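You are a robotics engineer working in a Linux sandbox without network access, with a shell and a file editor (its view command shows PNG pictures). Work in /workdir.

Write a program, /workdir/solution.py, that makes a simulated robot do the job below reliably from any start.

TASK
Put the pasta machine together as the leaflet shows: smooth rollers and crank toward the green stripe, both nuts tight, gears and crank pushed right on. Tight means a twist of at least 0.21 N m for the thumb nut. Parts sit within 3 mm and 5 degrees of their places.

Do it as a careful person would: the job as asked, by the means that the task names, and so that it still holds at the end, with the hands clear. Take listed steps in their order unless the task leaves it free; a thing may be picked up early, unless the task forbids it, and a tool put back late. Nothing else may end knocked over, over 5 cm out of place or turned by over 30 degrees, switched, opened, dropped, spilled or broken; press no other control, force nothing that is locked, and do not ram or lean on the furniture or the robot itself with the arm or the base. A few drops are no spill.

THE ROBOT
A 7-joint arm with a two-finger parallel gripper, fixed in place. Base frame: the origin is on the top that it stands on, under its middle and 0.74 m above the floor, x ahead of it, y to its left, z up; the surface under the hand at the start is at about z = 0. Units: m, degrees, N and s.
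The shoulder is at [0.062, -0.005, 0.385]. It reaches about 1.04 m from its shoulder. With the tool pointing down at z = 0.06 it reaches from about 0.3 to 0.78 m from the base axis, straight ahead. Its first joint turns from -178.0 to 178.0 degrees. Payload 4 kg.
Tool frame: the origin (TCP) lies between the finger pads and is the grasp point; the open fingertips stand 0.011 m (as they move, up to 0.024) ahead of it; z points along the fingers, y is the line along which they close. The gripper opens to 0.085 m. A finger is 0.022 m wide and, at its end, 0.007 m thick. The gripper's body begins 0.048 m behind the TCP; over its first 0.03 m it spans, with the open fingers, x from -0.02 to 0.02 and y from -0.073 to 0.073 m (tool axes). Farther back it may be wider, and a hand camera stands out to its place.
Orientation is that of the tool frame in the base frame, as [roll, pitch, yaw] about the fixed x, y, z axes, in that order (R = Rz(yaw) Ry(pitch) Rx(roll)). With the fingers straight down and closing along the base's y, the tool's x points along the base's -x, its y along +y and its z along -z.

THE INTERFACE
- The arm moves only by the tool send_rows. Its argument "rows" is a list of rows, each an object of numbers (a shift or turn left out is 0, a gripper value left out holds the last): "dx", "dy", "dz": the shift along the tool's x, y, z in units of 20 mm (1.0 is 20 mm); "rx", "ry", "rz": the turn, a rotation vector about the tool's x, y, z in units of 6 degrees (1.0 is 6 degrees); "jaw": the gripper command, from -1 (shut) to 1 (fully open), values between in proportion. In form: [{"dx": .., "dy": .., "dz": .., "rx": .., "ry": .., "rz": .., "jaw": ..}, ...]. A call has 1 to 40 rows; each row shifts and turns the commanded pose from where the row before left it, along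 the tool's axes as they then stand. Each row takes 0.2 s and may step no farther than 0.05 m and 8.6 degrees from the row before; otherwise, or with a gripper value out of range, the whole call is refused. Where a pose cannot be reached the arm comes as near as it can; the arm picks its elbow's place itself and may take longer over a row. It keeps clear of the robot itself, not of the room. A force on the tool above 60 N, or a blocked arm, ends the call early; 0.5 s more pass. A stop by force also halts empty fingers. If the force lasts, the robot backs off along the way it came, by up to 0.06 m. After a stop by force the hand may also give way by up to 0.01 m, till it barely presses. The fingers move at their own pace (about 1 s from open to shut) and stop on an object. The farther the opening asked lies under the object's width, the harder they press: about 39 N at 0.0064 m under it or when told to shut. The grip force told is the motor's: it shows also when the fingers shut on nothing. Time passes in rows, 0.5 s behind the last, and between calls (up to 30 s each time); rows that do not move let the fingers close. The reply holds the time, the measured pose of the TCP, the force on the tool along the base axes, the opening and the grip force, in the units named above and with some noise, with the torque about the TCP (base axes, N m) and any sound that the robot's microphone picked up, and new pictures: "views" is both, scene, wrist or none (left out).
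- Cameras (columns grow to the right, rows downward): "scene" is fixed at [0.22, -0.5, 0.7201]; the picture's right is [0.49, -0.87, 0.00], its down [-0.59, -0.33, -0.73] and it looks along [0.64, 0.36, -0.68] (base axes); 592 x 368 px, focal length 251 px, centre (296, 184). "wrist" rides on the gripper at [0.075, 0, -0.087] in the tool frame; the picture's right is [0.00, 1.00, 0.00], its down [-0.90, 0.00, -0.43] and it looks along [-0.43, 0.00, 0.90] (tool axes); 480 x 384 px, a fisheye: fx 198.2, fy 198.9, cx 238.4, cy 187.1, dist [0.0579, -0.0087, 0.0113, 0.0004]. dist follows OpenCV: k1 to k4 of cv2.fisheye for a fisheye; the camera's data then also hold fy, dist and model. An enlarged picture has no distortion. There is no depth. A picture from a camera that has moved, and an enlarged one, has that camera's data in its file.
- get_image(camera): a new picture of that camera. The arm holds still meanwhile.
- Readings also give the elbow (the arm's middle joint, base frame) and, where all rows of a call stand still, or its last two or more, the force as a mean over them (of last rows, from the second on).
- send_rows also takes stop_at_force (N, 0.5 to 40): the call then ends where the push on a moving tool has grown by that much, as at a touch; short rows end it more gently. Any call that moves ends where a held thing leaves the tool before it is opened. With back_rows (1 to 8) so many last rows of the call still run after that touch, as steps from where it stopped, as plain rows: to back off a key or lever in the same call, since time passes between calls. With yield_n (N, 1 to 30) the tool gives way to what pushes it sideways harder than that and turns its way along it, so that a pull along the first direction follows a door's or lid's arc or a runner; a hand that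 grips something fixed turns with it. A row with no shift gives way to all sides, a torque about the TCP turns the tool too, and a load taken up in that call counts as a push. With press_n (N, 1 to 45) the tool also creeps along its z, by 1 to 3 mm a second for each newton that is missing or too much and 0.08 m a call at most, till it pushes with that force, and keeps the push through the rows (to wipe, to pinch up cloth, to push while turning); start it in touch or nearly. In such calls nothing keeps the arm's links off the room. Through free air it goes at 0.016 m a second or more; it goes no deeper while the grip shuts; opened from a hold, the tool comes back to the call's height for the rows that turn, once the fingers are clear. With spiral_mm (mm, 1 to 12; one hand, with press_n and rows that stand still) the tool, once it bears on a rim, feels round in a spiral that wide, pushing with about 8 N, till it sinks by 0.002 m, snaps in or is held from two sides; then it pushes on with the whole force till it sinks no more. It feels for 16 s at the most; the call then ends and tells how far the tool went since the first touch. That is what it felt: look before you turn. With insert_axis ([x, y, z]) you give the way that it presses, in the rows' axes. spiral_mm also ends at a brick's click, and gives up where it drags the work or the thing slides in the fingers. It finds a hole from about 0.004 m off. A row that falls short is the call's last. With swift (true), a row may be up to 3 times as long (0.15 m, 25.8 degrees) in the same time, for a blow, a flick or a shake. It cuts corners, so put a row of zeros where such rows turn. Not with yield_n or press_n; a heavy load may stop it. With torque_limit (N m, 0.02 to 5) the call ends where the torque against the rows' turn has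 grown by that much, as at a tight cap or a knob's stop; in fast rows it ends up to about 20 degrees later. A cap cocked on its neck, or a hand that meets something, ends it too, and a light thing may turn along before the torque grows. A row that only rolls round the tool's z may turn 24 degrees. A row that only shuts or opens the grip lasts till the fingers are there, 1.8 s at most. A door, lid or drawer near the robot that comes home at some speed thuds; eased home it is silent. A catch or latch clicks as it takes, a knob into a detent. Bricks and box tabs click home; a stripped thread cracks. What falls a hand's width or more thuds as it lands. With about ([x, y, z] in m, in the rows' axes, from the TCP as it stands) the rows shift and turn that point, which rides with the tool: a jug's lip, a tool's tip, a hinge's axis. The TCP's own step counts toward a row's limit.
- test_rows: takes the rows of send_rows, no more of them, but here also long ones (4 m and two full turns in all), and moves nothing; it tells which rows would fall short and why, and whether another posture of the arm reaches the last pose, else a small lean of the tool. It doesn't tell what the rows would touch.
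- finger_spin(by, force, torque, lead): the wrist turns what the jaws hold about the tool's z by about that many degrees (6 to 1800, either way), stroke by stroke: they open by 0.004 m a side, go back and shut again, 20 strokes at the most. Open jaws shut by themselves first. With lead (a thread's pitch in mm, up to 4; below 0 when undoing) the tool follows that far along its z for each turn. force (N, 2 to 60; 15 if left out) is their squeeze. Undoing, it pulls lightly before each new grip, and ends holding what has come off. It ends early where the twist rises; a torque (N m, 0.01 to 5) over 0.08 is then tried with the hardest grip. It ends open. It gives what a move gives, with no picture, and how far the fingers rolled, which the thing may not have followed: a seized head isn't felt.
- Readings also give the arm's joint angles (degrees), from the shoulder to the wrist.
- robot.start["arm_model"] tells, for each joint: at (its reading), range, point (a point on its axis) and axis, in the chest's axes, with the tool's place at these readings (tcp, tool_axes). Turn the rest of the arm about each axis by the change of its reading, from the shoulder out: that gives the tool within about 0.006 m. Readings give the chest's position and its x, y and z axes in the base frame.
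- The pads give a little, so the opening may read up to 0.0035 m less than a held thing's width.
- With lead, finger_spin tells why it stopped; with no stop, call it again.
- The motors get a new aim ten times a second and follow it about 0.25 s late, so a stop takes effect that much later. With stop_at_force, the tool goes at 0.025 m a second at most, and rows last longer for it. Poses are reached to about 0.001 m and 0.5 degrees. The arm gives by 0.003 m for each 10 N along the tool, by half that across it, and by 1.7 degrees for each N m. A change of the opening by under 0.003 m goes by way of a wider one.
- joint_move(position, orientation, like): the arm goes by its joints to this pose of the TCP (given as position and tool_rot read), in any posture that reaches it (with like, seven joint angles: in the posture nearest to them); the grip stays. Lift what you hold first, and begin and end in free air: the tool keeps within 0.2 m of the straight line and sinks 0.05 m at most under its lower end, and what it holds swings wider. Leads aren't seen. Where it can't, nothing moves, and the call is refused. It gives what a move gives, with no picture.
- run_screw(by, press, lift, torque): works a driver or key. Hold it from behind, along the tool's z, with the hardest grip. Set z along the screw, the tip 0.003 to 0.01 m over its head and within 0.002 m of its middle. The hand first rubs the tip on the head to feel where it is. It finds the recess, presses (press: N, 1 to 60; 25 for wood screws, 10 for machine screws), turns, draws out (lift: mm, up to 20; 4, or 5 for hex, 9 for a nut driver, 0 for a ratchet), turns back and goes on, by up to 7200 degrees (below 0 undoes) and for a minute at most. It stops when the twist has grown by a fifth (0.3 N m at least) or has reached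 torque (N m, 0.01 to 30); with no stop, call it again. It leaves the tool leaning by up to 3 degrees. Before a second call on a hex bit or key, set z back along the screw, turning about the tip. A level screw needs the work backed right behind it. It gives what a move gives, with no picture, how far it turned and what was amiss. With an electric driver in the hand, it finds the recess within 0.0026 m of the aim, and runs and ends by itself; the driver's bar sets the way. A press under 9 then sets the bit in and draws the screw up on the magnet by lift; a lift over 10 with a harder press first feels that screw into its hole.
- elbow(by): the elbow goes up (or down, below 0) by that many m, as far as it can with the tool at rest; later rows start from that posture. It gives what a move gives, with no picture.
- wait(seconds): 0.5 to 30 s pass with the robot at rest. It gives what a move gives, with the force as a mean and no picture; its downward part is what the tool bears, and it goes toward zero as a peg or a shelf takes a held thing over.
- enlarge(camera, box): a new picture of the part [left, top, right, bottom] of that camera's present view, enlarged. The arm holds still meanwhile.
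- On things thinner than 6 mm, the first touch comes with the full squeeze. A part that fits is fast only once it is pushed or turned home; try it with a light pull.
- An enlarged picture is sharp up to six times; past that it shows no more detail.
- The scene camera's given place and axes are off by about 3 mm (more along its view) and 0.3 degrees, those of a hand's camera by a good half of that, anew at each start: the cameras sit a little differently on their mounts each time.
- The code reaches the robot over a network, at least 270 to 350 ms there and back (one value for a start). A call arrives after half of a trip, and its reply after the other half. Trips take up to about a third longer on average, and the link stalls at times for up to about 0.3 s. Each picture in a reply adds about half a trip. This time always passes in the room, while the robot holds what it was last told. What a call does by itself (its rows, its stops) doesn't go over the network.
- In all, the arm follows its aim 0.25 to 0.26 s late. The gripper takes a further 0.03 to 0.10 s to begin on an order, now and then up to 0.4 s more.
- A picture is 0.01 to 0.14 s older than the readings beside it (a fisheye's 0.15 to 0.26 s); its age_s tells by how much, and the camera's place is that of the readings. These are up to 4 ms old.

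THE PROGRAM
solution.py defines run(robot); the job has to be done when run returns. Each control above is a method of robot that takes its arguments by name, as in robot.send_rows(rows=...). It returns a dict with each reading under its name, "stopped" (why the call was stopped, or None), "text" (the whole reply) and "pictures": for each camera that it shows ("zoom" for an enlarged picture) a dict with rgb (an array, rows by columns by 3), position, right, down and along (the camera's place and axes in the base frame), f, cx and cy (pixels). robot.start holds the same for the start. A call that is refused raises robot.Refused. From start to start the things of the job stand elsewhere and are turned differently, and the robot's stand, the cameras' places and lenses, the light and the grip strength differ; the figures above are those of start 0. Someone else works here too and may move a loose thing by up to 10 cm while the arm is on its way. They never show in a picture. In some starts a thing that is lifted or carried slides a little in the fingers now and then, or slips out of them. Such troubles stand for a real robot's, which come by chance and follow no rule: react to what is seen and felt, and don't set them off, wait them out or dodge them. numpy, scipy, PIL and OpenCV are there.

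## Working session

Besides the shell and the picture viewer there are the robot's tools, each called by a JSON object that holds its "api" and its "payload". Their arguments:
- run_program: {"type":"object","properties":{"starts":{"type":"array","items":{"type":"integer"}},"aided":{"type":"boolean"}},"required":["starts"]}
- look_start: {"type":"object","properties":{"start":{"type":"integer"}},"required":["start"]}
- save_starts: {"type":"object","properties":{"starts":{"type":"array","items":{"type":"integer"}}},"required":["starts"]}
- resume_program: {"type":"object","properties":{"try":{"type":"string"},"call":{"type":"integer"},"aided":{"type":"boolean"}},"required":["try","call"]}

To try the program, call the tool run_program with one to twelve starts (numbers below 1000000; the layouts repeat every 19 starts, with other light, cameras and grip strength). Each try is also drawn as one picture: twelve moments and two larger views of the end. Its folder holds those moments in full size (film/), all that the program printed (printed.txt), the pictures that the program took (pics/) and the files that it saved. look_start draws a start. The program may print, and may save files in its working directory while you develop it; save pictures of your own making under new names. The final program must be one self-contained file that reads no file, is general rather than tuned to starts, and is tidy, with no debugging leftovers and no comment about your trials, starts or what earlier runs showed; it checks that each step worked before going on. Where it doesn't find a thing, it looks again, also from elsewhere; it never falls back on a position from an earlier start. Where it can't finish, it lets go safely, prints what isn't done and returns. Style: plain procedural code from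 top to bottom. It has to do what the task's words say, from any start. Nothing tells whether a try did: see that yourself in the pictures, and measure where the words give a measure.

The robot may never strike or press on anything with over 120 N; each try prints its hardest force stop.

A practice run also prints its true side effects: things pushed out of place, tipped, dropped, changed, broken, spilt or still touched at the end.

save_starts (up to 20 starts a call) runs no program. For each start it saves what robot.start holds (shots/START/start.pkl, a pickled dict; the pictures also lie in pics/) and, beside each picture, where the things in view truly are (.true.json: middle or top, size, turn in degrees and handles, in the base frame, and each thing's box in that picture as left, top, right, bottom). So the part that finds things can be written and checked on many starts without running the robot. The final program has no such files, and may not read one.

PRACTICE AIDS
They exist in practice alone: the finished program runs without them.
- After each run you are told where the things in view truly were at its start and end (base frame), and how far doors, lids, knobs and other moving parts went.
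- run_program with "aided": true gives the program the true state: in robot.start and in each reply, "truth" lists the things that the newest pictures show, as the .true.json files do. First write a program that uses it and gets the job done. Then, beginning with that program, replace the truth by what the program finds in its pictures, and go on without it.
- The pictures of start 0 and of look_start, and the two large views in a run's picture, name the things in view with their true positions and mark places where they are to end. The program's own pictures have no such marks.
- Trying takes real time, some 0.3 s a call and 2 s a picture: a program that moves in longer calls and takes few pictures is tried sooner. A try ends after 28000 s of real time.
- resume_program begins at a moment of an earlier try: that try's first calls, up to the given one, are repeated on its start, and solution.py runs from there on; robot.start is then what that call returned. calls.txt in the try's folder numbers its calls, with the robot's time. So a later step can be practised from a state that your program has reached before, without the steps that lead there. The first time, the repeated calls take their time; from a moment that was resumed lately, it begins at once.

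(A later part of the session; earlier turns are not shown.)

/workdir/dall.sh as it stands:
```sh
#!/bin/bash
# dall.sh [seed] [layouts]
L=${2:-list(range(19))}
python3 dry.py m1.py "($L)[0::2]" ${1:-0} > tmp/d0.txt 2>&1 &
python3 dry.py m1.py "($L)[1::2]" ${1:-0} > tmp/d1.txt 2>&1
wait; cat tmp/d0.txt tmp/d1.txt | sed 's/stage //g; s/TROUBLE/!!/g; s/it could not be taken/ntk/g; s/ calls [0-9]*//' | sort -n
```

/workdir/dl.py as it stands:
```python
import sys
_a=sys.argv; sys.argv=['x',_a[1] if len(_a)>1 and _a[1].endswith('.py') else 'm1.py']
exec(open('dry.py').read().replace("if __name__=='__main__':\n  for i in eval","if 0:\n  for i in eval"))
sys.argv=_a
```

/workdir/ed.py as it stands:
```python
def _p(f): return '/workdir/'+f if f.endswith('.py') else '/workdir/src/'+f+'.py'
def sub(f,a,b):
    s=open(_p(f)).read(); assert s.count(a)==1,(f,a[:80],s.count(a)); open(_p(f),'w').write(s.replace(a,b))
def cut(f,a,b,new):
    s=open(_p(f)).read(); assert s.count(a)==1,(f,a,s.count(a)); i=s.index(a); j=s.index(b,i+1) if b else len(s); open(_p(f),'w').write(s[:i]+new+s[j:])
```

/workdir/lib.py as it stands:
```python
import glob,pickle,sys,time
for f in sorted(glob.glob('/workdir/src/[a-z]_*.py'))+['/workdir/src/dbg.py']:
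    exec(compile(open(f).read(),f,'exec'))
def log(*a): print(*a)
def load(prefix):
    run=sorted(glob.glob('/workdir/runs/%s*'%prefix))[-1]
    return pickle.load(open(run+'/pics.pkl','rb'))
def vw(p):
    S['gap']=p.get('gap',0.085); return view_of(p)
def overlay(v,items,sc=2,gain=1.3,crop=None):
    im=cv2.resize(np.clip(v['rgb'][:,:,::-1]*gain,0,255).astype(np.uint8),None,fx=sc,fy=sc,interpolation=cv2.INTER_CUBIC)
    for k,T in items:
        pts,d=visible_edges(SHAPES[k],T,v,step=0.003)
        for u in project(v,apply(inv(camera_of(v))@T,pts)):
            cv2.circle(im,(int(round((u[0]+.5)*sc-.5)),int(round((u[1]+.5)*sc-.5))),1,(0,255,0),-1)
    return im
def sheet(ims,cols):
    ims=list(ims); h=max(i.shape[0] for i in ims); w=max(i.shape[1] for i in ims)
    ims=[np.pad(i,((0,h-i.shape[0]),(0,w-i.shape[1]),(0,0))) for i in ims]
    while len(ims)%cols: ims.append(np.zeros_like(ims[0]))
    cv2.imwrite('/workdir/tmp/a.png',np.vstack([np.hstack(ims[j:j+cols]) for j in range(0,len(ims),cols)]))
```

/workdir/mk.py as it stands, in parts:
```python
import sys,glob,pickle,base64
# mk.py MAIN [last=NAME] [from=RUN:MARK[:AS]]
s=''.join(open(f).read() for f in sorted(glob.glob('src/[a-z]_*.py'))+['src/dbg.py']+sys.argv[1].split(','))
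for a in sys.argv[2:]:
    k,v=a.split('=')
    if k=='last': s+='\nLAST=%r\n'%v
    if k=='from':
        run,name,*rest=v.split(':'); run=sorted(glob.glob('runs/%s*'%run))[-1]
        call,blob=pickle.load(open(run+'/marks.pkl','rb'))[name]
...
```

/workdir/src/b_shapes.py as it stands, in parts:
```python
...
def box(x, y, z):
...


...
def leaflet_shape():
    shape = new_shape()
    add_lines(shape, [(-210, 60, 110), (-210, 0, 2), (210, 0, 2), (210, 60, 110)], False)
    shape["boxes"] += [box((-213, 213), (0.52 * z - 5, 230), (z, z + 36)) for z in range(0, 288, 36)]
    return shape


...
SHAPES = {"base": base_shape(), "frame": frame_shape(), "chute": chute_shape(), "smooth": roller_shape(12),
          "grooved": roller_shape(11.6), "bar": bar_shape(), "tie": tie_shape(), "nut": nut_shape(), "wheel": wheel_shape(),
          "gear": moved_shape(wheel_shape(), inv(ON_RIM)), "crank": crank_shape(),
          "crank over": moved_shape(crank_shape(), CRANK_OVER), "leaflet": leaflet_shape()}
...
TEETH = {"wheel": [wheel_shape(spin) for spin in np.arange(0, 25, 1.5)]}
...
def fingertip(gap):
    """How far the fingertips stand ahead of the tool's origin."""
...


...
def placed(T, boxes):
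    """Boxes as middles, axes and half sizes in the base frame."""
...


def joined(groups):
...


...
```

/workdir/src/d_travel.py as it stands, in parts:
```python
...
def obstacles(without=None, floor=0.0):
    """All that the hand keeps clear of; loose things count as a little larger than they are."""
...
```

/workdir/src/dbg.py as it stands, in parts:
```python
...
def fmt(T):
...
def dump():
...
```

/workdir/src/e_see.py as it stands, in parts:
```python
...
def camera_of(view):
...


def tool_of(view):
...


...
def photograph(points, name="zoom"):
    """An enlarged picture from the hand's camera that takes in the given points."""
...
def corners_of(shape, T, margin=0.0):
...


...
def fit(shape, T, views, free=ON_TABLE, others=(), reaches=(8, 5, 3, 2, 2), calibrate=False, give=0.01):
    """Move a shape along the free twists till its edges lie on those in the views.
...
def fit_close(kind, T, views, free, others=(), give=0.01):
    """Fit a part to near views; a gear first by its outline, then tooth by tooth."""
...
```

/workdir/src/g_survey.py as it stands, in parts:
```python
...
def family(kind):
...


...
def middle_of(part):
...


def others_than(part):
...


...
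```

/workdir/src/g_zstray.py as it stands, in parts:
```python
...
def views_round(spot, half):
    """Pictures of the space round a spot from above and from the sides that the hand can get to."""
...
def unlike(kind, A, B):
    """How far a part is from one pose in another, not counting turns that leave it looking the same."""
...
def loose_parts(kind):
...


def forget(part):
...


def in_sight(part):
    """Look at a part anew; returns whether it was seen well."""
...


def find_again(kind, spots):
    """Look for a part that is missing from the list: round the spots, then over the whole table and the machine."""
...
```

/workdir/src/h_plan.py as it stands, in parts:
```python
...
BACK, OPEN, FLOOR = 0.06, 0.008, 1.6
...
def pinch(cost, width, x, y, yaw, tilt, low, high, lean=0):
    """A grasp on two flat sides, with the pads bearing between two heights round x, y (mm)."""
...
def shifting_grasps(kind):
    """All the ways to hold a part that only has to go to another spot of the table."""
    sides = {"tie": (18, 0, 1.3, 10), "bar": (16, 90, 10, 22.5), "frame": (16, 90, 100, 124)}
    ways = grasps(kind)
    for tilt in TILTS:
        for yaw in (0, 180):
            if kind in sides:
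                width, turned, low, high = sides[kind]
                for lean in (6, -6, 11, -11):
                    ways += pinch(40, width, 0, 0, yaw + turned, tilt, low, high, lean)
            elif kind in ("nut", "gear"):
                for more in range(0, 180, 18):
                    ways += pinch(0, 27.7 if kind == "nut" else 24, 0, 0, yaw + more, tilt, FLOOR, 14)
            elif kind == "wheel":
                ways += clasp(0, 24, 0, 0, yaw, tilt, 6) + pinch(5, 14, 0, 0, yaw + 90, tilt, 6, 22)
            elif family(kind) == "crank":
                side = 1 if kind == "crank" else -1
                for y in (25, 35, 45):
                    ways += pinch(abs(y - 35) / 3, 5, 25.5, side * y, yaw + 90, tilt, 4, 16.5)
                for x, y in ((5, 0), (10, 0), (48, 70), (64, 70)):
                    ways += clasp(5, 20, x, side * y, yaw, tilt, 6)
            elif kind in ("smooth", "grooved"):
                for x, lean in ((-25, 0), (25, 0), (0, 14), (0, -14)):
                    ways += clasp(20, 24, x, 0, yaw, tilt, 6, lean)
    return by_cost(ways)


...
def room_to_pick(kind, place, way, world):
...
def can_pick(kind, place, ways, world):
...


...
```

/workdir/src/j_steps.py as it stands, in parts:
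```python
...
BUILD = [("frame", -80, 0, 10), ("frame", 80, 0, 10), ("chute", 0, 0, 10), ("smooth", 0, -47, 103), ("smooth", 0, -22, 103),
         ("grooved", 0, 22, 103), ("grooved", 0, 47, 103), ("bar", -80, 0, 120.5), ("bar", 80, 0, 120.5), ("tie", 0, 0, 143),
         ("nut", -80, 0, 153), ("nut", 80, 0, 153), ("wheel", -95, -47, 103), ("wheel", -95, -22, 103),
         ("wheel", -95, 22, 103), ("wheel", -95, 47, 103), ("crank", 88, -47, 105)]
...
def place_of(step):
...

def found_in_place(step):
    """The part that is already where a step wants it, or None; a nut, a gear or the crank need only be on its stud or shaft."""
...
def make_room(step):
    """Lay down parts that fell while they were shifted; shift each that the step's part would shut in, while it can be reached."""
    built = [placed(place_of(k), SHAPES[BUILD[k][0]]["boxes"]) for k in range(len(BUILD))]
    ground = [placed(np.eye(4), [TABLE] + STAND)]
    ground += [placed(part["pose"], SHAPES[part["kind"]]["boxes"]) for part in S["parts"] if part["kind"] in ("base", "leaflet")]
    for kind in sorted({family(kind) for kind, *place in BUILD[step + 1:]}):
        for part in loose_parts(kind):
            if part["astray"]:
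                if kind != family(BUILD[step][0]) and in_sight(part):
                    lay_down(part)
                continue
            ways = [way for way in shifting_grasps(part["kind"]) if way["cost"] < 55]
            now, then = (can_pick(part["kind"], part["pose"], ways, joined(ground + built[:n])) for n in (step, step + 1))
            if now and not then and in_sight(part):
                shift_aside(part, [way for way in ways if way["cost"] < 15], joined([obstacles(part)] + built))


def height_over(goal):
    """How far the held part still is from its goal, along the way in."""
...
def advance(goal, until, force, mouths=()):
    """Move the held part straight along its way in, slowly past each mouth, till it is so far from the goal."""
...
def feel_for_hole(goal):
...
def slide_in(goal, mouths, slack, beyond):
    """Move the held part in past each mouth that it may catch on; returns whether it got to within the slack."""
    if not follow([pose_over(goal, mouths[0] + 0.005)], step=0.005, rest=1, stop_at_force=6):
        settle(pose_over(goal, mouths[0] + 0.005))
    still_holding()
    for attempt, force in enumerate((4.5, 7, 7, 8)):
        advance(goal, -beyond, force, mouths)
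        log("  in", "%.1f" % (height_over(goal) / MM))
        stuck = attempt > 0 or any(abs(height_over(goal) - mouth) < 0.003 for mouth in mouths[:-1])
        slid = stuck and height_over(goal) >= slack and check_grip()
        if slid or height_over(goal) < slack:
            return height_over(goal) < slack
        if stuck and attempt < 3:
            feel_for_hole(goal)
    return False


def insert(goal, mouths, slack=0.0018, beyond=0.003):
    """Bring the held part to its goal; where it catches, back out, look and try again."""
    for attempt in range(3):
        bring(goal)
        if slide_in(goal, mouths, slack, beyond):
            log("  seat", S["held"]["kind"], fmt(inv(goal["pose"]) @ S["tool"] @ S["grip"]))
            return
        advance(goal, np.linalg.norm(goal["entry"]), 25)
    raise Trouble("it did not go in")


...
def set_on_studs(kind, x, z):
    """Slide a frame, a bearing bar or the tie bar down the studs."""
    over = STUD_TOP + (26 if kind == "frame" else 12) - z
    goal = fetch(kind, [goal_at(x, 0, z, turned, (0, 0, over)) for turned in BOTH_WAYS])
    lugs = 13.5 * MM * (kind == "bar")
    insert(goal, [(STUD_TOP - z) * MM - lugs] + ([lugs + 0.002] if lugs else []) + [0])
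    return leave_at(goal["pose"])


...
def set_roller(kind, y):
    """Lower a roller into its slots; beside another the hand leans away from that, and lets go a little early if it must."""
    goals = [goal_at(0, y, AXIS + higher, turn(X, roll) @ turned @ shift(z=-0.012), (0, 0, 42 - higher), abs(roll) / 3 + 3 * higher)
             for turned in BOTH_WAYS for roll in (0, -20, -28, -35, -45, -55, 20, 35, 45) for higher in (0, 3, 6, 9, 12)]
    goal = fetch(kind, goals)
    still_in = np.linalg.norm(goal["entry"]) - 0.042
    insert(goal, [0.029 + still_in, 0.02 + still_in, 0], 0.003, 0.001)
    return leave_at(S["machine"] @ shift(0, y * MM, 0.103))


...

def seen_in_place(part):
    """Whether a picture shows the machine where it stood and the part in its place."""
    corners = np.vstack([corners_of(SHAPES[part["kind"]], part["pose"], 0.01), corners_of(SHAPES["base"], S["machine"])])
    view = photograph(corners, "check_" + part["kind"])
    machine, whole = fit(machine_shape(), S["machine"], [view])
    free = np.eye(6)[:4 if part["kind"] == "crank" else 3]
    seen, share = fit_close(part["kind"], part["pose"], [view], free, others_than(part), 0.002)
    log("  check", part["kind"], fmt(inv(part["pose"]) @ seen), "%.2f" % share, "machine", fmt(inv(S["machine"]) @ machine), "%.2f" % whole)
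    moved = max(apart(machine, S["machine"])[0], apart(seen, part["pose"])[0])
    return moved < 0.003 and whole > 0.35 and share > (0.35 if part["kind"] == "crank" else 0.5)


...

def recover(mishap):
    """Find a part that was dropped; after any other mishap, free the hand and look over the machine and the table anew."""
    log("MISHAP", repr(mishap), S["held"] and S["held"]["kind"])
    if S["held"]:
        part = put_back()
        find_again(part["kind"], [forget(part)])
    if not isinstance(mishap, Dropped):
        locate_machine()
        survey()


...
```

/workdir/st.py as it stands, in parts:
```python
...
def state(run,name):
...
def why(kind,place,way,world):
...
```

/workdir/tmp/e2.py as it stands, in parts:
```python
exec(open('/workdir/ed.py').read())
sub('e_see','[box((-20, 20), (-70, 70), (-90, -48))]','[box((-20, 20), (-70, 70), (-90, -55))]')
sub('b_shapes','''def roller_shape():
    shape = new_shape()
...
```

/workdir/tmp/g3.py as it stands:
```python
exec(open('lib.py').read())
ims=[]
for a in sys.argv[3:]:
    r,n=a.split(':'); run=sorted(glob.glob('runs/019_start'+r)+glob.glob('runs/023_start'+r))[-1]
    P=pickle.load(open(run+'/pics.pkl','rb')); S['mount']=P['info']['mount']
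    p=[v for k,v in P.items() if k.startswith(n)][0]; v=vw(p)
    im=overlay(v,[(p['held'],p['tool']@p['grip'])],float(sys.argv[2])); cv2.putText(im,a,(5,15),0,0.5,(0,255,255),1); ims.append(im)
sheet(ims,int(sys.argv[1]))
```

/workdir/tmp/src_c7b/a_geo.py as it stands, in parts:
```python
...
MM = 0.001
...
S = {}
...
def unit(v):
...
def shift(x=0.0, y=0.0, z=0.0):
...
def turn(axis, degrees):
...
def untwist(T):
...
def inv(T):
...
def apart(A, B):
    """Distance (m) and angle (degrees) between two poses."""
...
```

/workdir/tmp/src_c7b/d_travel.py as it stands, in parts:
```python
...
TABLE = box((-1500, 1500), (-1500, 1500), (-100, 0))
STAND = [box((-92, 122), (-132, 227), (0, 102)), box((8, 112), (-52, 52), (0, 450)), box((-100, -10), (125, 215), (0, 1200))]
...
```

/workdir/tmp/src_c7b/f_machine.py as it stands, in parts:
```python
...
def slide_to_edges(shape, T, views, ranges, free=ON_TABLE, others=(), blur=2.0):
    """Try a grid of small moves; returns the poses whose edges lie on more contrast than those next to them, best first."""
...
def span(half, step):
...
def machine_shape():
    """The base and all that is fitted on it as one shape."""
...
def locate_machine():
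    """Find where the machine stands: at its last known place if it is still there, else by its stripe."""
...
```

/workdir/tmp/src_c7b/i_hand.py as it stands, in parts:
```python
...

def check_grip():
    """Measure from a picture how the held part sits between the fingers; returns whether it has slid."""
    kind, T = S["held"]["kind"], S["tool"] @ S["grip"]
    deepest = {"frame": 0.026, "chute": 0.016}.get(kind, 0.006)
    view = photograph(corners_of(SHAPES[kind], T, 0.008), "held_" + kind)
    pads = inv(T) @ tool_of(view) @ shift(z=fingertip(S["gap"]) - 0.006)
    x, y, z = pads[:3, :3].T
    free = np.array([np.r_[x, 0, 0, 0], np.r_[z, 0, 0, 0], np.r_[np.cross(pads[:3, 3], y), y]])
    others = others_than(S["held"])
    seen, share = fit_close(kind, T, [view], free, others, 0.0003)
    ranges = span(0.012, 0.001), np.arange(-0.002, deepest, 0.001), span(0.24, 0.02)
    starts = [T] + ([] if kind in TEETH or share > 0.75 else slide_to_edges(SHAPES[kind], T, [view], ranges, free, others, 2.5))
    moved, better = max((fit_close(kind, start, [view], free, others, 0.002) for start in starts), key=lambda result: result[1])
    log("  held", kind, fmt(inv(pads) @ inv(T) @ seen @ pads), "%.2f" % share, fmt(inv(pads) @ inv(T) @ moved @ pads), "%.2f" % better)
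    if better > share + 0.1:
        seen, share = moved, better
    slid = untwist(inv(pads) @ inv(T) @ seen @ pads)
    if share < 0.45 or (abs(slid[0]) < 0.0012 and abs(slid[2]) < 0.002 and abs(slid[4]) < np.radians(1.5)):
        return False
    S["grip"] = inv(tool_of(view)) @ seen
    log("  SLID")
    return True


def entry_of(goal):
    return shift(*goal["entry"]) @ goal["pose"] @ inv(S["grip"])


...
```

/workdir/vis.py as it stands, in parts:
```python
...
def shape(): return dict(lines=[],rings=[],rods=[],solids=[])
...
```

```bash
cd /workdir; python3 tmp/g3.py 4 0.8 22:034 22:036 22:038 22:071 22:072 22:074 22:076 22:117 30:036 28:098 28:083 25:133
```

```text
(no output)
```

View /workdir/tmp/a.png

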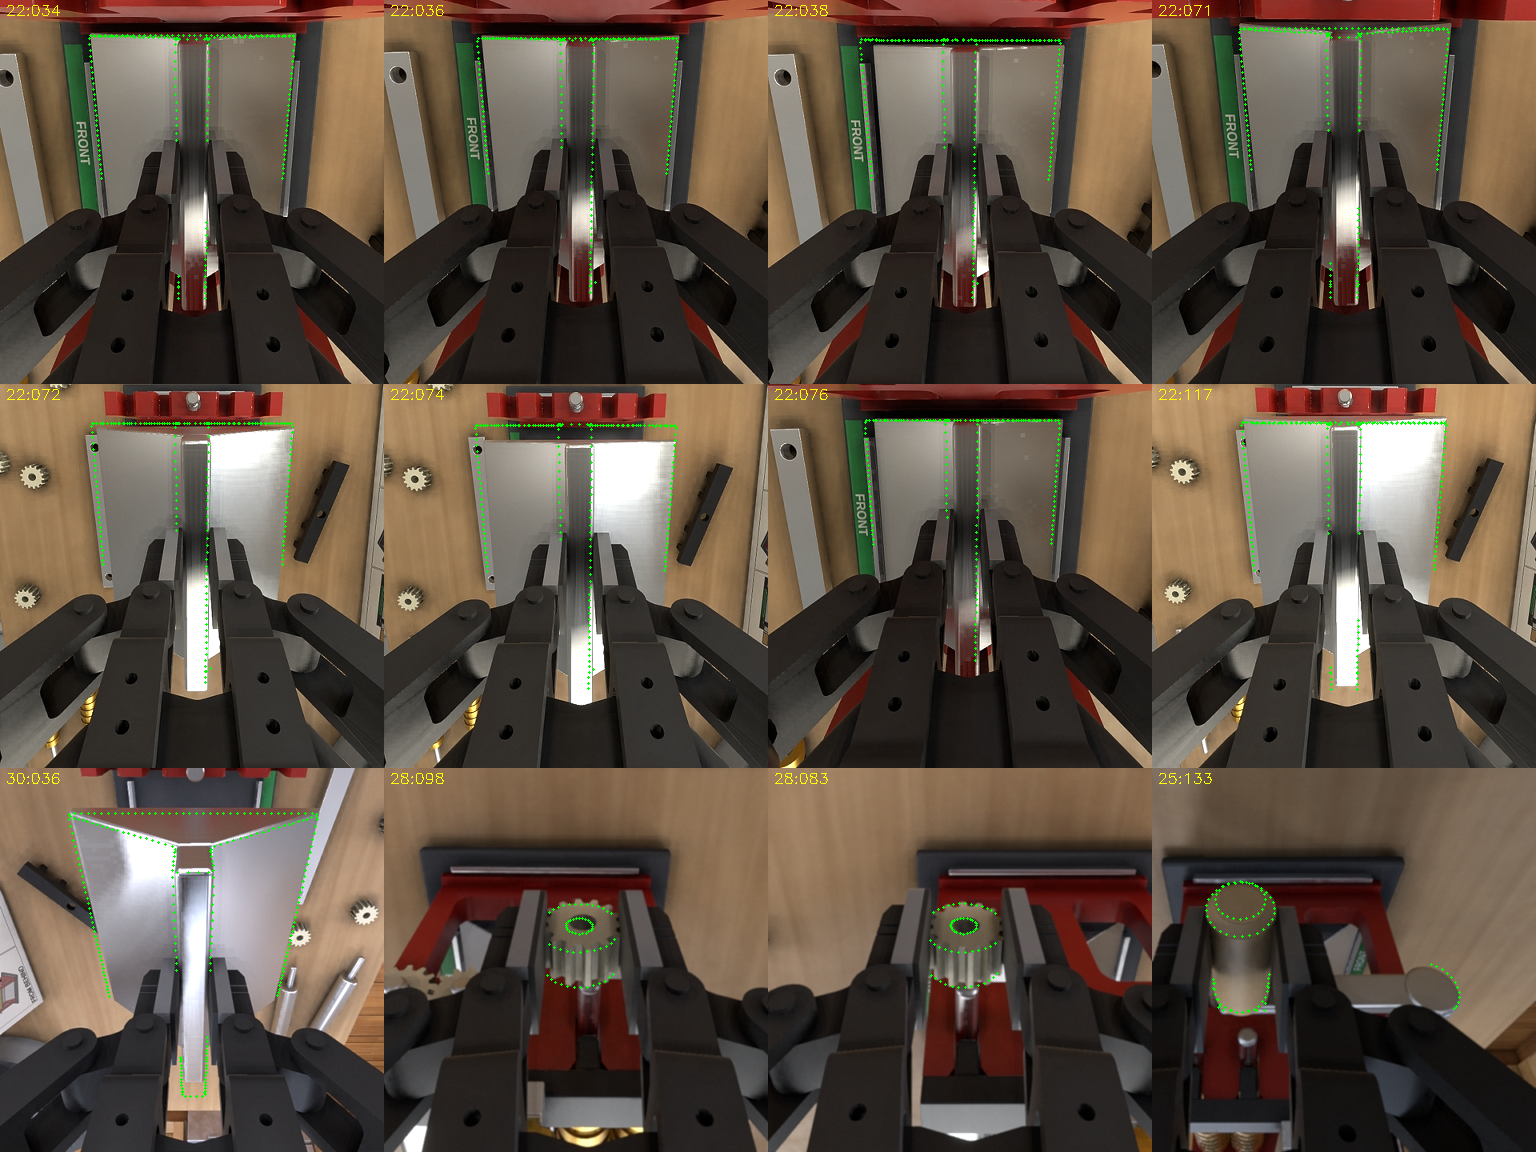

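```bash
cd /workdir; cat > tmp/e3.py <<'EOF'
exec(open('/workdir/ed.py').read())
cut('i_hand','def check_grip():','def entry_of(','''def check_grip():
    """Measure from a picture how far the held part has slid down and turned between the fingers; returns whether it has."""
    kind, T = S["held"]["kind"], S["tool"] @ S["grip"]
    view = photograph(corners_of(SHAPES[kind], T, 0.008), "held_" + kind)
    pads = inv(T) @ tool_of(view) @ shift(z=fingertip(S["gap"]) - 0.006)
    middle, closing = pads[:3, 3], pads[:3, 1]
    down = unit(closing * (T[2, :3] @ closing) - T[2, :3])
    # The last two moves only take up the play of the fingers and the camera.
    free = np.array([np.r_[down, 0, 0, 0], np.r_[np.cross(middle, closing), closing],
                     np.r_[closing, 0, 0, 0], np.r_[np.cross(middle, down), down]])
    others = others_than(S["held"])
    seen, share = fit_close(kind, T, [view], free, others, 0.0003)
    ranges = np.arange(-0.002, {"frame": 0.026, "chute": 0.014}.get(kind, 0.006), 0.001), span(0.24, 0.02)
    starts = [T] + ([] if kind in TEETH or share > 0.8 else slide_to_edges(SHAPES[kind], T, [view], ranges, free[:2], others, 2.5))
    moved, better = max((fit_close(kind, start, [view], free, others, 0.002) for start in starts), key=lambda result: result[1])
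    log("  held", kind, fmt(inv(pads) @ inv(T) @ seen @ pads), "%.2f" % share, fmt(inv(pads) @ inv(T) @ moved @ pads), "%.2f" % better)
    if better > share + 0.15:
        seen, share = moved, better
    slid, turned = np.linalg.lstsq(free.T, untwist(inv(T) @ seen), rcond=None)[0][:2]
    if share < 0.55 or (abs(slid) < 0.002 and abs(turned) < np.radians(1.5)):
        return False
    S["grip"] = S["grip"] @ shift(*middle + down * slid) @ turn(closing, np.degrees(turned)) @ shift(*-middle)
    log("  SLID %.1f %.1f" % (slid / MM, np.degrees(turned)))
    return True


''')
cut('j_steps','''    for attempt, force in enumerate((4.5, 7, 7, 8)):''','def insert(','''    for attempt, force in enumerate((4.5, 7, 7, 8)):
        advance(goal, -beyond, force, mouths)
        log("  in", "%.1f" % (height_over(goal) / MM))
        if height_over(goal) < slack or (attempt > 0 and check_grip()):
            return height_over(goal) < slack
        if attempt in (1, 2) or (attempt == 0 and any(abs(height_over(goal) - mouth) < 0.003 for mouth in mouths[:-1])):
            feel_for_hole(goal)
    return height_over(goal) < slack + 0.002


''')
sub('j_steps','''([lugs + 0.002] if lugs else []) + [0])''','''([lugs + 0.002] if lugs else []) + [0], 0.0018 if kind == "frame" else 0.004)''')
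sub('j_steps','''0.02 + still_in, 0], 0.003, 0.001)''','''0.02 + still_in, 0], 0.006, 0.001)''')
EOF
python3 tmp/e3.py
cat > tmp/c1.py <<'EOF'
exec(open('lib.py').read())
def meas(kind,T,views,others):
    free = np.eye(6)[:4 if kind == "crank" else 3]
    seen,share=fit_close(kind,T,views,free,others,0.002)
    mid=middle_of({'kind':kind,'pose':T}); d=middle_of({'kind':kind,'pose':seen})-mid
    off=np.mean([np.linalg.norm(np.cross(d,unit(mid-camera_of(v)[:3,3]))) for v in views])
    return share,off*1000,np.linalg.norm(d)*1000
R=[]
for run in sorted(glob.glob('runs/019*')+glob.glob('runs/023*'))[int(sys.argv[1])::2]:
    P=pickle.load(open(run+'/pics.pkl','rb')); S['mount']=P['info']['mount']
    for n,p in P.items():
        if '_check' not in n: continue
        S['parts']=p['parts']; S['held']=None; S['machine']=p['parts'][0]['pose']; v=vw(p)
        done=[k for k in range(17) if any(q['fitted'] and q['kind']==BUILD[k][0] and unlike(q['kind'],q['pose'],place_of(k))<0.004 for q in p['parts'])]
        k=max(done); kind=n.split('_')[-1]
        if BUILD[k][0]!=kind: continue
        part=found_in_place(k)
        R.append((run[-2:]+':'+n[:3],kind,1)+meas(kind,part['pose'],[v],others_than(part)))
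        if k<16 and family(BUILD[k+1][0])[:4] in (family(kind)[:4],) :
            T=place_of(k+1); R.append((run[-2:]+':'+n[:3],kind,0)+meas(kind,T,[v],others_than({'pose':T})))
pickle.dump(R,open('tmp/c%s.pkl'%sys.argv[1],'wb'))
EOF
export OMP_NUM_THREADS=1; time (python3 tmp/c1.py 0 & python3 tmp/c1.py 1; wait)
cat > tmp/c2.py <<'EOF'
import pickle,numpy as np
R=sorted(pickle.load(open('tmp/c0.pkl','rb'))+pickle.load(open('tmp/c1.pkl','rb')))
for k in sorted({r[1] for r in R}):
    for pr in (1,0):
        Q=[r for r in R if r[1]==k and r[2]==pr]
        if not Q: continue
        A=np.array([r[3:] for r in Q]); print(k,pr,len(Q),'share',np.percentile(A[:,0],[0,10,50,90,100]).round(2),'across',np.percentile(A[:,1],[50,90,100]).round(1),[(r[0],round(float(r[3]),2),round(float(r[4]),1)) for r in Q if pr and (r[3]<0.5 or r[4]>2.5)])
EOF
python3 tmp/c2.py
```

```text
Traceback (most recent call last):
  File "/workdir/tmp/c1.py", line 17, in <module>
    part=found_in_place(k)
  File "/workdir/src/j_steps.py", line 27, in found_in_place
    if family(part["kind"]) == family(kind) and (part["fitted"] or part["astray"]):
                                                                   ~~~~^^^^^^^^^^
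KeyError: 'astray'

real	0m38.944s
user	0m38.004s
sys	0m1.539s
Traceback (most recent call last):
  File "/workdir/tmp/c2.py", line 2, in <module>
    R=sorted(pickle.load(open('tmp/c0.pkl','rb'))+pickle.load(open('tmp/c1.pkl','rb')))
                                                              ~~~~^^^^^^^^^^^^^^^^^^^
FileNotFoundError: [Errno 2] No such file or directory: 'tmp/c1.pkl'
```

```bash
cd /workdir; sed -i "s/S\['parts'\]=p\['parts'\];/S['parts']=[dict(q,astray=q.get('astray',False)) for q in p['parts']];/" tmp/c1.py; export OMP_NUM_THREADS=1; python3 tmp/c1.py 1; python3 tmp/c2.py
```

```text
bar 1 26 share [0.53 0.71 0.85 0.94 0.99] across [0.8 1.2 2. ] []
bar 0 13 share [0.   0.04 0.28 0.37 0.41] across [0.8 1.4 1.4] []
chute 1 15 share [0.64 0.74 0.86 0.95 0.98] across [1.1 1.8 4.5] [('36:037', 0.74, 4.5)]
crank 1 10 share [0.43 0.47 0.55 0.66 0.7 ] across [1.7 2.4 2.7] [('25:134', 0.43, 1.9), ('26:152', 0.48, 1.2), ('33:138', 0.49, 0.6), ('36:191', 0.53, 2.7)]
frame 1 34 share [0.6  0.73 0.85 0.9  0.93] across [0.8 1.4 1.9] []
frame 0 18 share [0.   0.   0.09 0.17 0.18] across [1.8 2.8 3.9] []
grooved 1 29 share [0.63 0.65 0.78 0.88 0.95] across [0.8 1.6 1.7] []
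grooved 0 15 share [0.07 0.14 0.4  0.5  0.52] across [2.2 3.6 4.9] []
nut 1 22 share [0.69 0.76 0.84 0.93 0.99] across [0.5 0.9 1. ] []
nut 0 11 share [0.   0.   0.   0.57 0.7 ] across [0.  2.9 3.5] []
smooth 1 30 share [0.49 0.76 0.85 0.94 0.97] across [1.  1.6 1.9] [('36:066', 0.49, 1.5)]
smooth 0 15 share [0.24 0.37 0.48 0.53 0.71] across [1.6 2.8 4.1] []
tie 1 12 share [0.86 0.86 0.95 0.99 1.  ] across [0.9 1.2 1.3] []
wheel 1 44 share [0.54 0.67 0.79 0.88 0.9 ] across [1.2 1.9 2.4] []
wheel 0 33 share [0.   0.   0.28 0.57 0.73] across [3.  6.5 7.5] []
```

```bash
cd /workdir; cat > tmp/e4.py <<'EOF'
exec(open('/workdir/ed.py').read())
cut('j_steps','def seen_in_place(part):','def recover(','''def shown_in_place(part, views):
    """Whether the views show the machine where it stood and the part in its place."""
    machine, whole = fit(machine_shape(), S["machine"], views)
    free = np.eye(6)[:4 if part["kind"] == "crank" else 3]
    seen, share = fit_close(part["kind"], part["pose"], views, free, others_than(part), 0.002)
    log("  check", part["kind"], fmt(inv(part["pose"]) @ seen), "%.2f" % share, "machine", fmt(inv(S["machine"]) @ machine), "%.2f" % whole, len(views))
    moved = middle_of(dict(part, pose=seen)) - middle_of(part)
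    aside = [np.linalg.norm(np.cross(moved, unit(middle_of(part) - camera_of(view)[:3, 3]))) for view in views]
    return max(aside + [apart(machine, S["machine"])[0]]) < 0.003 and whole > 0.35 and share > (0.35 if part["kind"] == "crank" else 0.5)


def seen_in_place(part):
    corners = np.vstack([corners_of(SHAPES[part["kind"]], part["pose"], 0.01), corners_of(SHAPES["base"], S["machine"])])
    return shown_in_place(part, [photograph(corners, "check_" + part["kind"])])


def look_for_anew(part):
    """Find the machine again, look at a doubtful part from several sides and, if it is not in its place, search for it."""
    locate_machine()
    if not shown_in_place(part, views_round(middle_of(part), 0.1)):
        find_again(part["kind"], [forget(part)])


''')
EOF
python3 tmp/e4.py
cat > tmp/c3.py <<'EOF'
exec(open('lib.py').read())
def log(*a): pass
for run in sorted(glob.glob('runs/023*'))[int(sys.argv[1])::2]:
    P=pickle.load(open(run+'/pics.pkl','rb')); S['mount']=P['info']['mount']
    names=[n for n in P if n!='info']; groups=[]; last=None
    for n in names:
        if '_check' in n: last=n
        if '_round' in n:
            if not groups or int(groups[-1][-1][:3])!=int(n[:3])-1 or len(groups[-1])==6: groups.append([last])
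            groups[-1].append(n)
    seen=set()
    for g in groups:
        if g[0] in seen or g[0] is None: continue
        seen.add(g[0])
        p=P[g[1]]; S['parts']=p['parts']; S['held']=None; S['machine']=p['parts'][0]['pose']; views=[vw(P[n]) for n in g[1:]]
        done=[k for k in range(17) if found_in_place(k)]; out=[]
        for k in [k for k in range(17) if k not in done][:2]:
            kind=BUILD[k][0]; T=place_of(k); free=np.eye(6)[:4 if kind=='crank' else 3]
            U,share=fit_close(kind,T,views,free,others_than({'pose':T}),0.002)
            out.append('%d %s %.2f %s'%(k,kind,share,np.round((inv(T)@U)[:3,3]*1000,1)))
        print(run[-2:],g[0],g[1],len(views),'whole %.2f'%fit(machine_shape(),S['machine'],views)[1],' | '.join(out),flush=True)
EOF
export OMP_NUM_THREADS=1; (python3 tmp/c3.py 0 & python3 tmp/c3.py 1; wait) | sort; grep -h "doubt\|mishap" runs/023*/printed.txt | head -0; for r in runs/023*; do echo "${r: -2}: $(grep 'doubt\|mishap' $r/printed.txt | cut -c1-22 | tr '\n' ';')"; done
```

```text
22 030_check_frame 040_round 5 whole 0.87 2 chute 0.52 [-3.   4.1  1.6] | 3 smooth 0.33 [ 0.6  0.5 -1.8]
22 118_check_chute 125_round 5 whole 0.88 3 smooth 0.36 [-2.2  0.6 -4.1] | 4 smooth 0.39 [-2.   2.8 -0.6]
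22 174_check_nut 182_round 5 whole 0.83 12 wheel 0.00 [0. 0. 0.] | 13 wheel 0.00 [0. 0. 0.]
22 212_check_wheel 219_round 5 whole 0.88 15 wheel 0.00 [0. 0. 0.] | 16 crank 0.30 [-1.9  6.6 -0. ]
22 252_check_wheel 265_round 5 whole 0.82 12 wheel 0.89 [-0.8  0.6 -1.4]
23 110_check_wheel 123_round 5 whole 0.78 12 wheel 0.78 [-1.9 -0.2 -0.1]
24 113_check_wheel 126_round 5 whole 0.84 15 wheel 0.88 [-0.4  1.1  1.4]
25 066_check_tie 088_round 5 whole 0.59 10 nut 0.76 [ 0.1 -0.2  1.2] | 11 nut 0.24 [-0.5  0.4 -0.4]
25 138_check_wheel 151_round 5 whole 0.61 12 wheel 0.69 [-0.1  1.5 -0.3]
27 034_check_chute 039_round 5 whole 0.75 3 smooth 0.27 [-1.4  2.9  0.7] | 4 smooth 0.31 [-0.9 -0.7 -1.4]
27 138_check_wheel 151_round 5 whole 0.73 12 wheel 0.75 [-0.8 -0.  -2.1]
28 107_check_wheel 120_round 5 whole 0.58 15 wheel 0.63 [-0.5 -0.2  0.3] | 16 crank 0.26 [-0.8 -0.3  1.5]
30 037_check_chute 050_round 5 whole 0.75 2 chute 0.97 [ 0.2 -0.6  0.7] | 3 smooth 0.27 [-1.6  0.7  2.7]
30 089_check_tie 093_round 5 whole 0.76 10 nut 0.30 [-0.7  1.  -0.2] | 11 nut 0.19 [1.1 0.8 0.3]
31 054_check_grooved 059_round 5 whole 0.87 6 grooved 0.32 [ 1.  -0.3  0.1] | 7 bar 0.00 [0. 0. 0.]
34 113_check_wheel 126_round 5 whole 0.83 15 wheel 0.83 [-0.6  0.6 -1. ]
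36 037_check_chute 050_round 5 whole 0.68 2 chute 0.92 [ 0.1 -0.   2. ] | 3 smooth 0.27 [ 0.   2.1 -5.7]
36 066_check_smooth 079_round 5 whole 0.66 3 smooth 0.72 [0.3 0.4 0.9] | 4 smooth 0.37 [ 0.6 -0.8  4. ]
36 100_check_grooved 104_round 5 whole 0.63 7 bar 0.46 [-0.9 -0.7  0. ] | 8 bar 0.00 [0. 0. 0.]
36 125_check_tie 138_round 5 whole 0.57 9 tie 0.91 [0.2 1.5 1.3] | 10 nut 0.23 [ 0.2  0.6 -1.3]
36 191_check_crank 204_round 5 whole 0.66 16 crank 0.66 [-2.   0.6 -0.9]
37 078_check_nut 082_round 5 whole 0.72 12 wheel 0.32 [ 1.9  1.1 -1.9] | 13 wheel 0.25 [ 2.2  0.1 -0.4]
22: mishap chute T it did ;mishap chute T it did ;mishap roller1 D  smoo;mishap gear4 D  wheel;doubt final;mishap final T the han;mishap final T it coul;
23: doubt final;mishap final T the han;mishap final T the han;
24: doubt final;
25: doubt nut1;doubt final;mishap final T it coul;mishap final T the han;
27: doubt final;mishap final T the han;mishap final T the han;
28: doubt gear4;mishap gear4 T it coul;
30: doubt chute;mishap nut1 D  nut;mishap nut1 D  nut;doubt nut2;mishap nut2 T no clear;
31: mishap bar1 T the hand;mishap bar1 T the hand;
34: doubt final;
35: mishap tie T it could ;mishap tie T it could ;
36: doubt chute;doubt roller1;mishap bar1 D  bar;doubt tie;doubt crank;mishap crank T a crank;
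37: mishap gear1 D  gear;
```

```bash
cd /workdir; cat > tmp/e5.py <<'EOF'
exec(open('/workdir/ed.py').read())
sub('j_steps','share > (0.35 if part["kind"] == "crank" else 0.5)','share > (0.4 if part["kind"] == "crank" else 0.55)')
sub('b_shapes','''    shape["boxes"] += [box((-213, 213), (0.52 * z - 5, 230), (z, z + 36)) for z in range(0, 288, 36)]
''','''    levels = (0, 36, 54, 72, 90, 108, 126, 144, 180, 216, 252, 288)
    shape["boxes"] += [box((-213, 213), (0.52 * low - 5, 230), (low, high)) for low, high in zip(levels, levels[1:])]
''')
sub('j_steps','''            ways = [way for way in shifting_grasps(part["kind"]) if way["cost"] < 55]
            now, then = (can_pick(part["kind"], part["pose"], ways, joined(ground + built[:n])) for n in (step, step + 1))
            if now and not then and in_sight(part):
''','''            ways = shifting_grasps(part["kind"])
            if can_pick(part["kind"], part["pose"], [way for way in ways if way["cost"] < 55], joined(ground + built[:step + 1])):
                continue
            if can_pick(part["kind"], part["pose"], ways, joined(ground + built[:step])) and in_sight(part):
''')
sub('h_plan','''                    ways += pinch(40, width, 0, 0, yaw + turned, tilt, low, high, lean)
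''','''                    ways += pinch(40, width, 0, 0, yaw + turned, tilt, low, high, lean)
                for x in (-25, 25) * (kind == "tie"):
                    ways += pinch(30, width, x, 0, yaw, tilt, FLOOR, high)
''')
EOF
python3 tmp/e5.py; python3 mk.py m1.py; time ./dall.sh 0
```

```text
0 cpu 22 sim 895 chute: chute None; bar; drag-105
1 cpu 33 sim 981 chute: chute | roller1: tie | nut1: nut | crank: crank
2 cpu 28 sim 887 nut2: nut | crank: crank
3 cpu 24 sim 920 roller1: tie
4 cpu 23 sim 917 nut1: nut | nut2: nut
5 cpu 20 sim 913 nut1: nut | crank: crank
6 cpu 32 sim 965 roller1: tie | nut1: nut
7 cpu 22 sim 901 chute: chute None; drag45 | roller4: bar
8 cpu 31 sim 898 nut1: nut
9 cpu 39 sim 946 roller1: tie | nut1: nut
10 cpu 21 sim 969 chute: chute None; drag45; chute | roller1: tie | crank: crank
11 cpu 26 sim 985 chute: chute | nut1: nut | crank: crank
12 cpu 19 sim 930 chute: chute | roller1: tie | crank: crank
13 cpu 20 sim 888 roller1: tie | crank: crank
14 cpu 16 sim 920 chute: chute None; drag-75 | roller1: tie
15 cpu 15 sim 876 chute: chute
16 cpu 19 sim 893 nut1: nut
17 cpu 17 sim 941 chute: chute | roller1: tie | crank: crank
18 cpu 21 sim 961 chute: chute | roller1: tie | nut2: nut | crank: crank
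real	3m52.910s
user	7m25.468s
sys	0m0.302s
```

```bash
cd /workdir; cat > tmp/t35.py <<'EOF'
exec(open('st.py').read())
state('023_start35','frame1'); S['robot'].last=0.03
print([fmt(inv(S['machine'])@p['pose']) for p in S['parts'] if p['kind'] in('tie','leaflet')])
for name,step in STEPS[1:-1]:
    OUT.clear()
    try: step()
    except Exception as e: print('T',e); S['held']=None
    if OUT: print(name,OUT)
EOF
python3 tmp/t35.py
```

```text
['(-36.0 176.0 0.0 | 0.0 0.0 -4.0)', '(-18.6 135.7 0.0 | 0.0 0.0 -0.6)']
T it could not be taken
tie ['stage tie None', "stage nut ('(-2.6 0.0 27.2 | 0.0 -10.0 0.0)', '(220.0 -140.0 0.0 | 0.0 0.0 0.0)')", 'stage tie None']
```

```bash
cd /workdir; cat > tmp/t35.py <<'EOF'
exec(open('st.py').read())
state('023_start35','frame1'); S['robot'].last=0.03
part=loose_parts('tie')[0]
built = [placed(place_of(k), SHAPES[BUILD[k][0]]["boxes"]) for k in range(len(BUILD))]
ground = [placed(np.eye(4), [TABLE] + STAND)]+[placed(p["pose"], SHAPES[p["kind"]]["boxes"]) for p in S["parts"] if p["kind"] in ("base", "leaflet")]
ways=shifting_grasps('tie')
for n in (0,1,2,3,4,6,7,8,9):
    w=joined(ground+built[:n]); ok=[x for x in ways if room_to_pick('tie',part['pose'],x,w)>=0.001]
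    w2=joined([obstacles(part)]+built[:n]); ok2=[x for x in ways if room_to_pick('tie',part['pose'],x,w2)>=0.001]
    print(n,[round(x['cost']) for x in ok][:12],[round(x['cost']) for x in ok2][:12])
print(Counter(why('tie',part['pose'],x,obstacles(part)) for x in ways if x['cost']<55))
print([(p['kind'],fmt(inv(S['machine'])@p['pose'])) for p in others_than(part)])
EOF
python3 tmp/t35.py
```

```text
0 [0, 0, 30, 30, 30, 30, 64, 64, 74, 74, 74, 74] [64, 64, 74, 74, 74, 74, 84, 84, 84, 84, 94, 94]
1 [0, 0, 30, 30, 30, 30, 64, 64, 74, 74, 74, 74] [64, 64, 74, 74, 74, 74, 84, 84, 94, 94, 94, 94]
2 [0, 0, 30, 30, 30, 30, 64, 64, 74, 74, 74, 74] [64, 64, 74, 74, 74, 74, 84, 84, 94, 94, 94, 104]
3 [0, 0, 30, 30, 30, 30, 64, 64, 74, 74, 74, 74] [64, 64, 74, 74, 74, 74, 84, 84, 94, 94, 94, 104]
4 [0, 0, 30, 30, 30, 30, 64, 64, 74, 74, 74, 74] [64, 64, 74, 74, 74, 74, 84, 84, 94, 94, 94, 104]
6 [0, 0, 30, 30, 30, 30, 64, 64, 74, 74, 74, 74] [64, 64, 74, 74, 74, 74, 84, 84, 94, 94, 94, 104]
7 [0, 0, 30, 30, 30, 30] []
8 [0, 0, 30, 30, 30, 30] []
9 [0, 0, 30, 30, 30, 30] []
Counter({'j7': 10, 'h6-w10@[-28 288  18]': 9, 'j5': 9, 'j6': 7, 'h8-w12@[-27 302  63]': 6, 'j57': 5})
[('base', '(0.0 0.0 0.0 | 0.0 0.0 0.0)'), ('leaflet', '(-36.0 176.0 0.0 | 0.0 0.0 -4.0)'), ('nut', '(-156.9 -23.3 0.0 | 0.0 0.0 0.0)'), ('frame', '(-182.6 75.3 0.0 | 0.0 0.0 0.4)'), ('frame', '(165.8 39.6 0.0 | 0.0 0.0 -0.1)')]
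```

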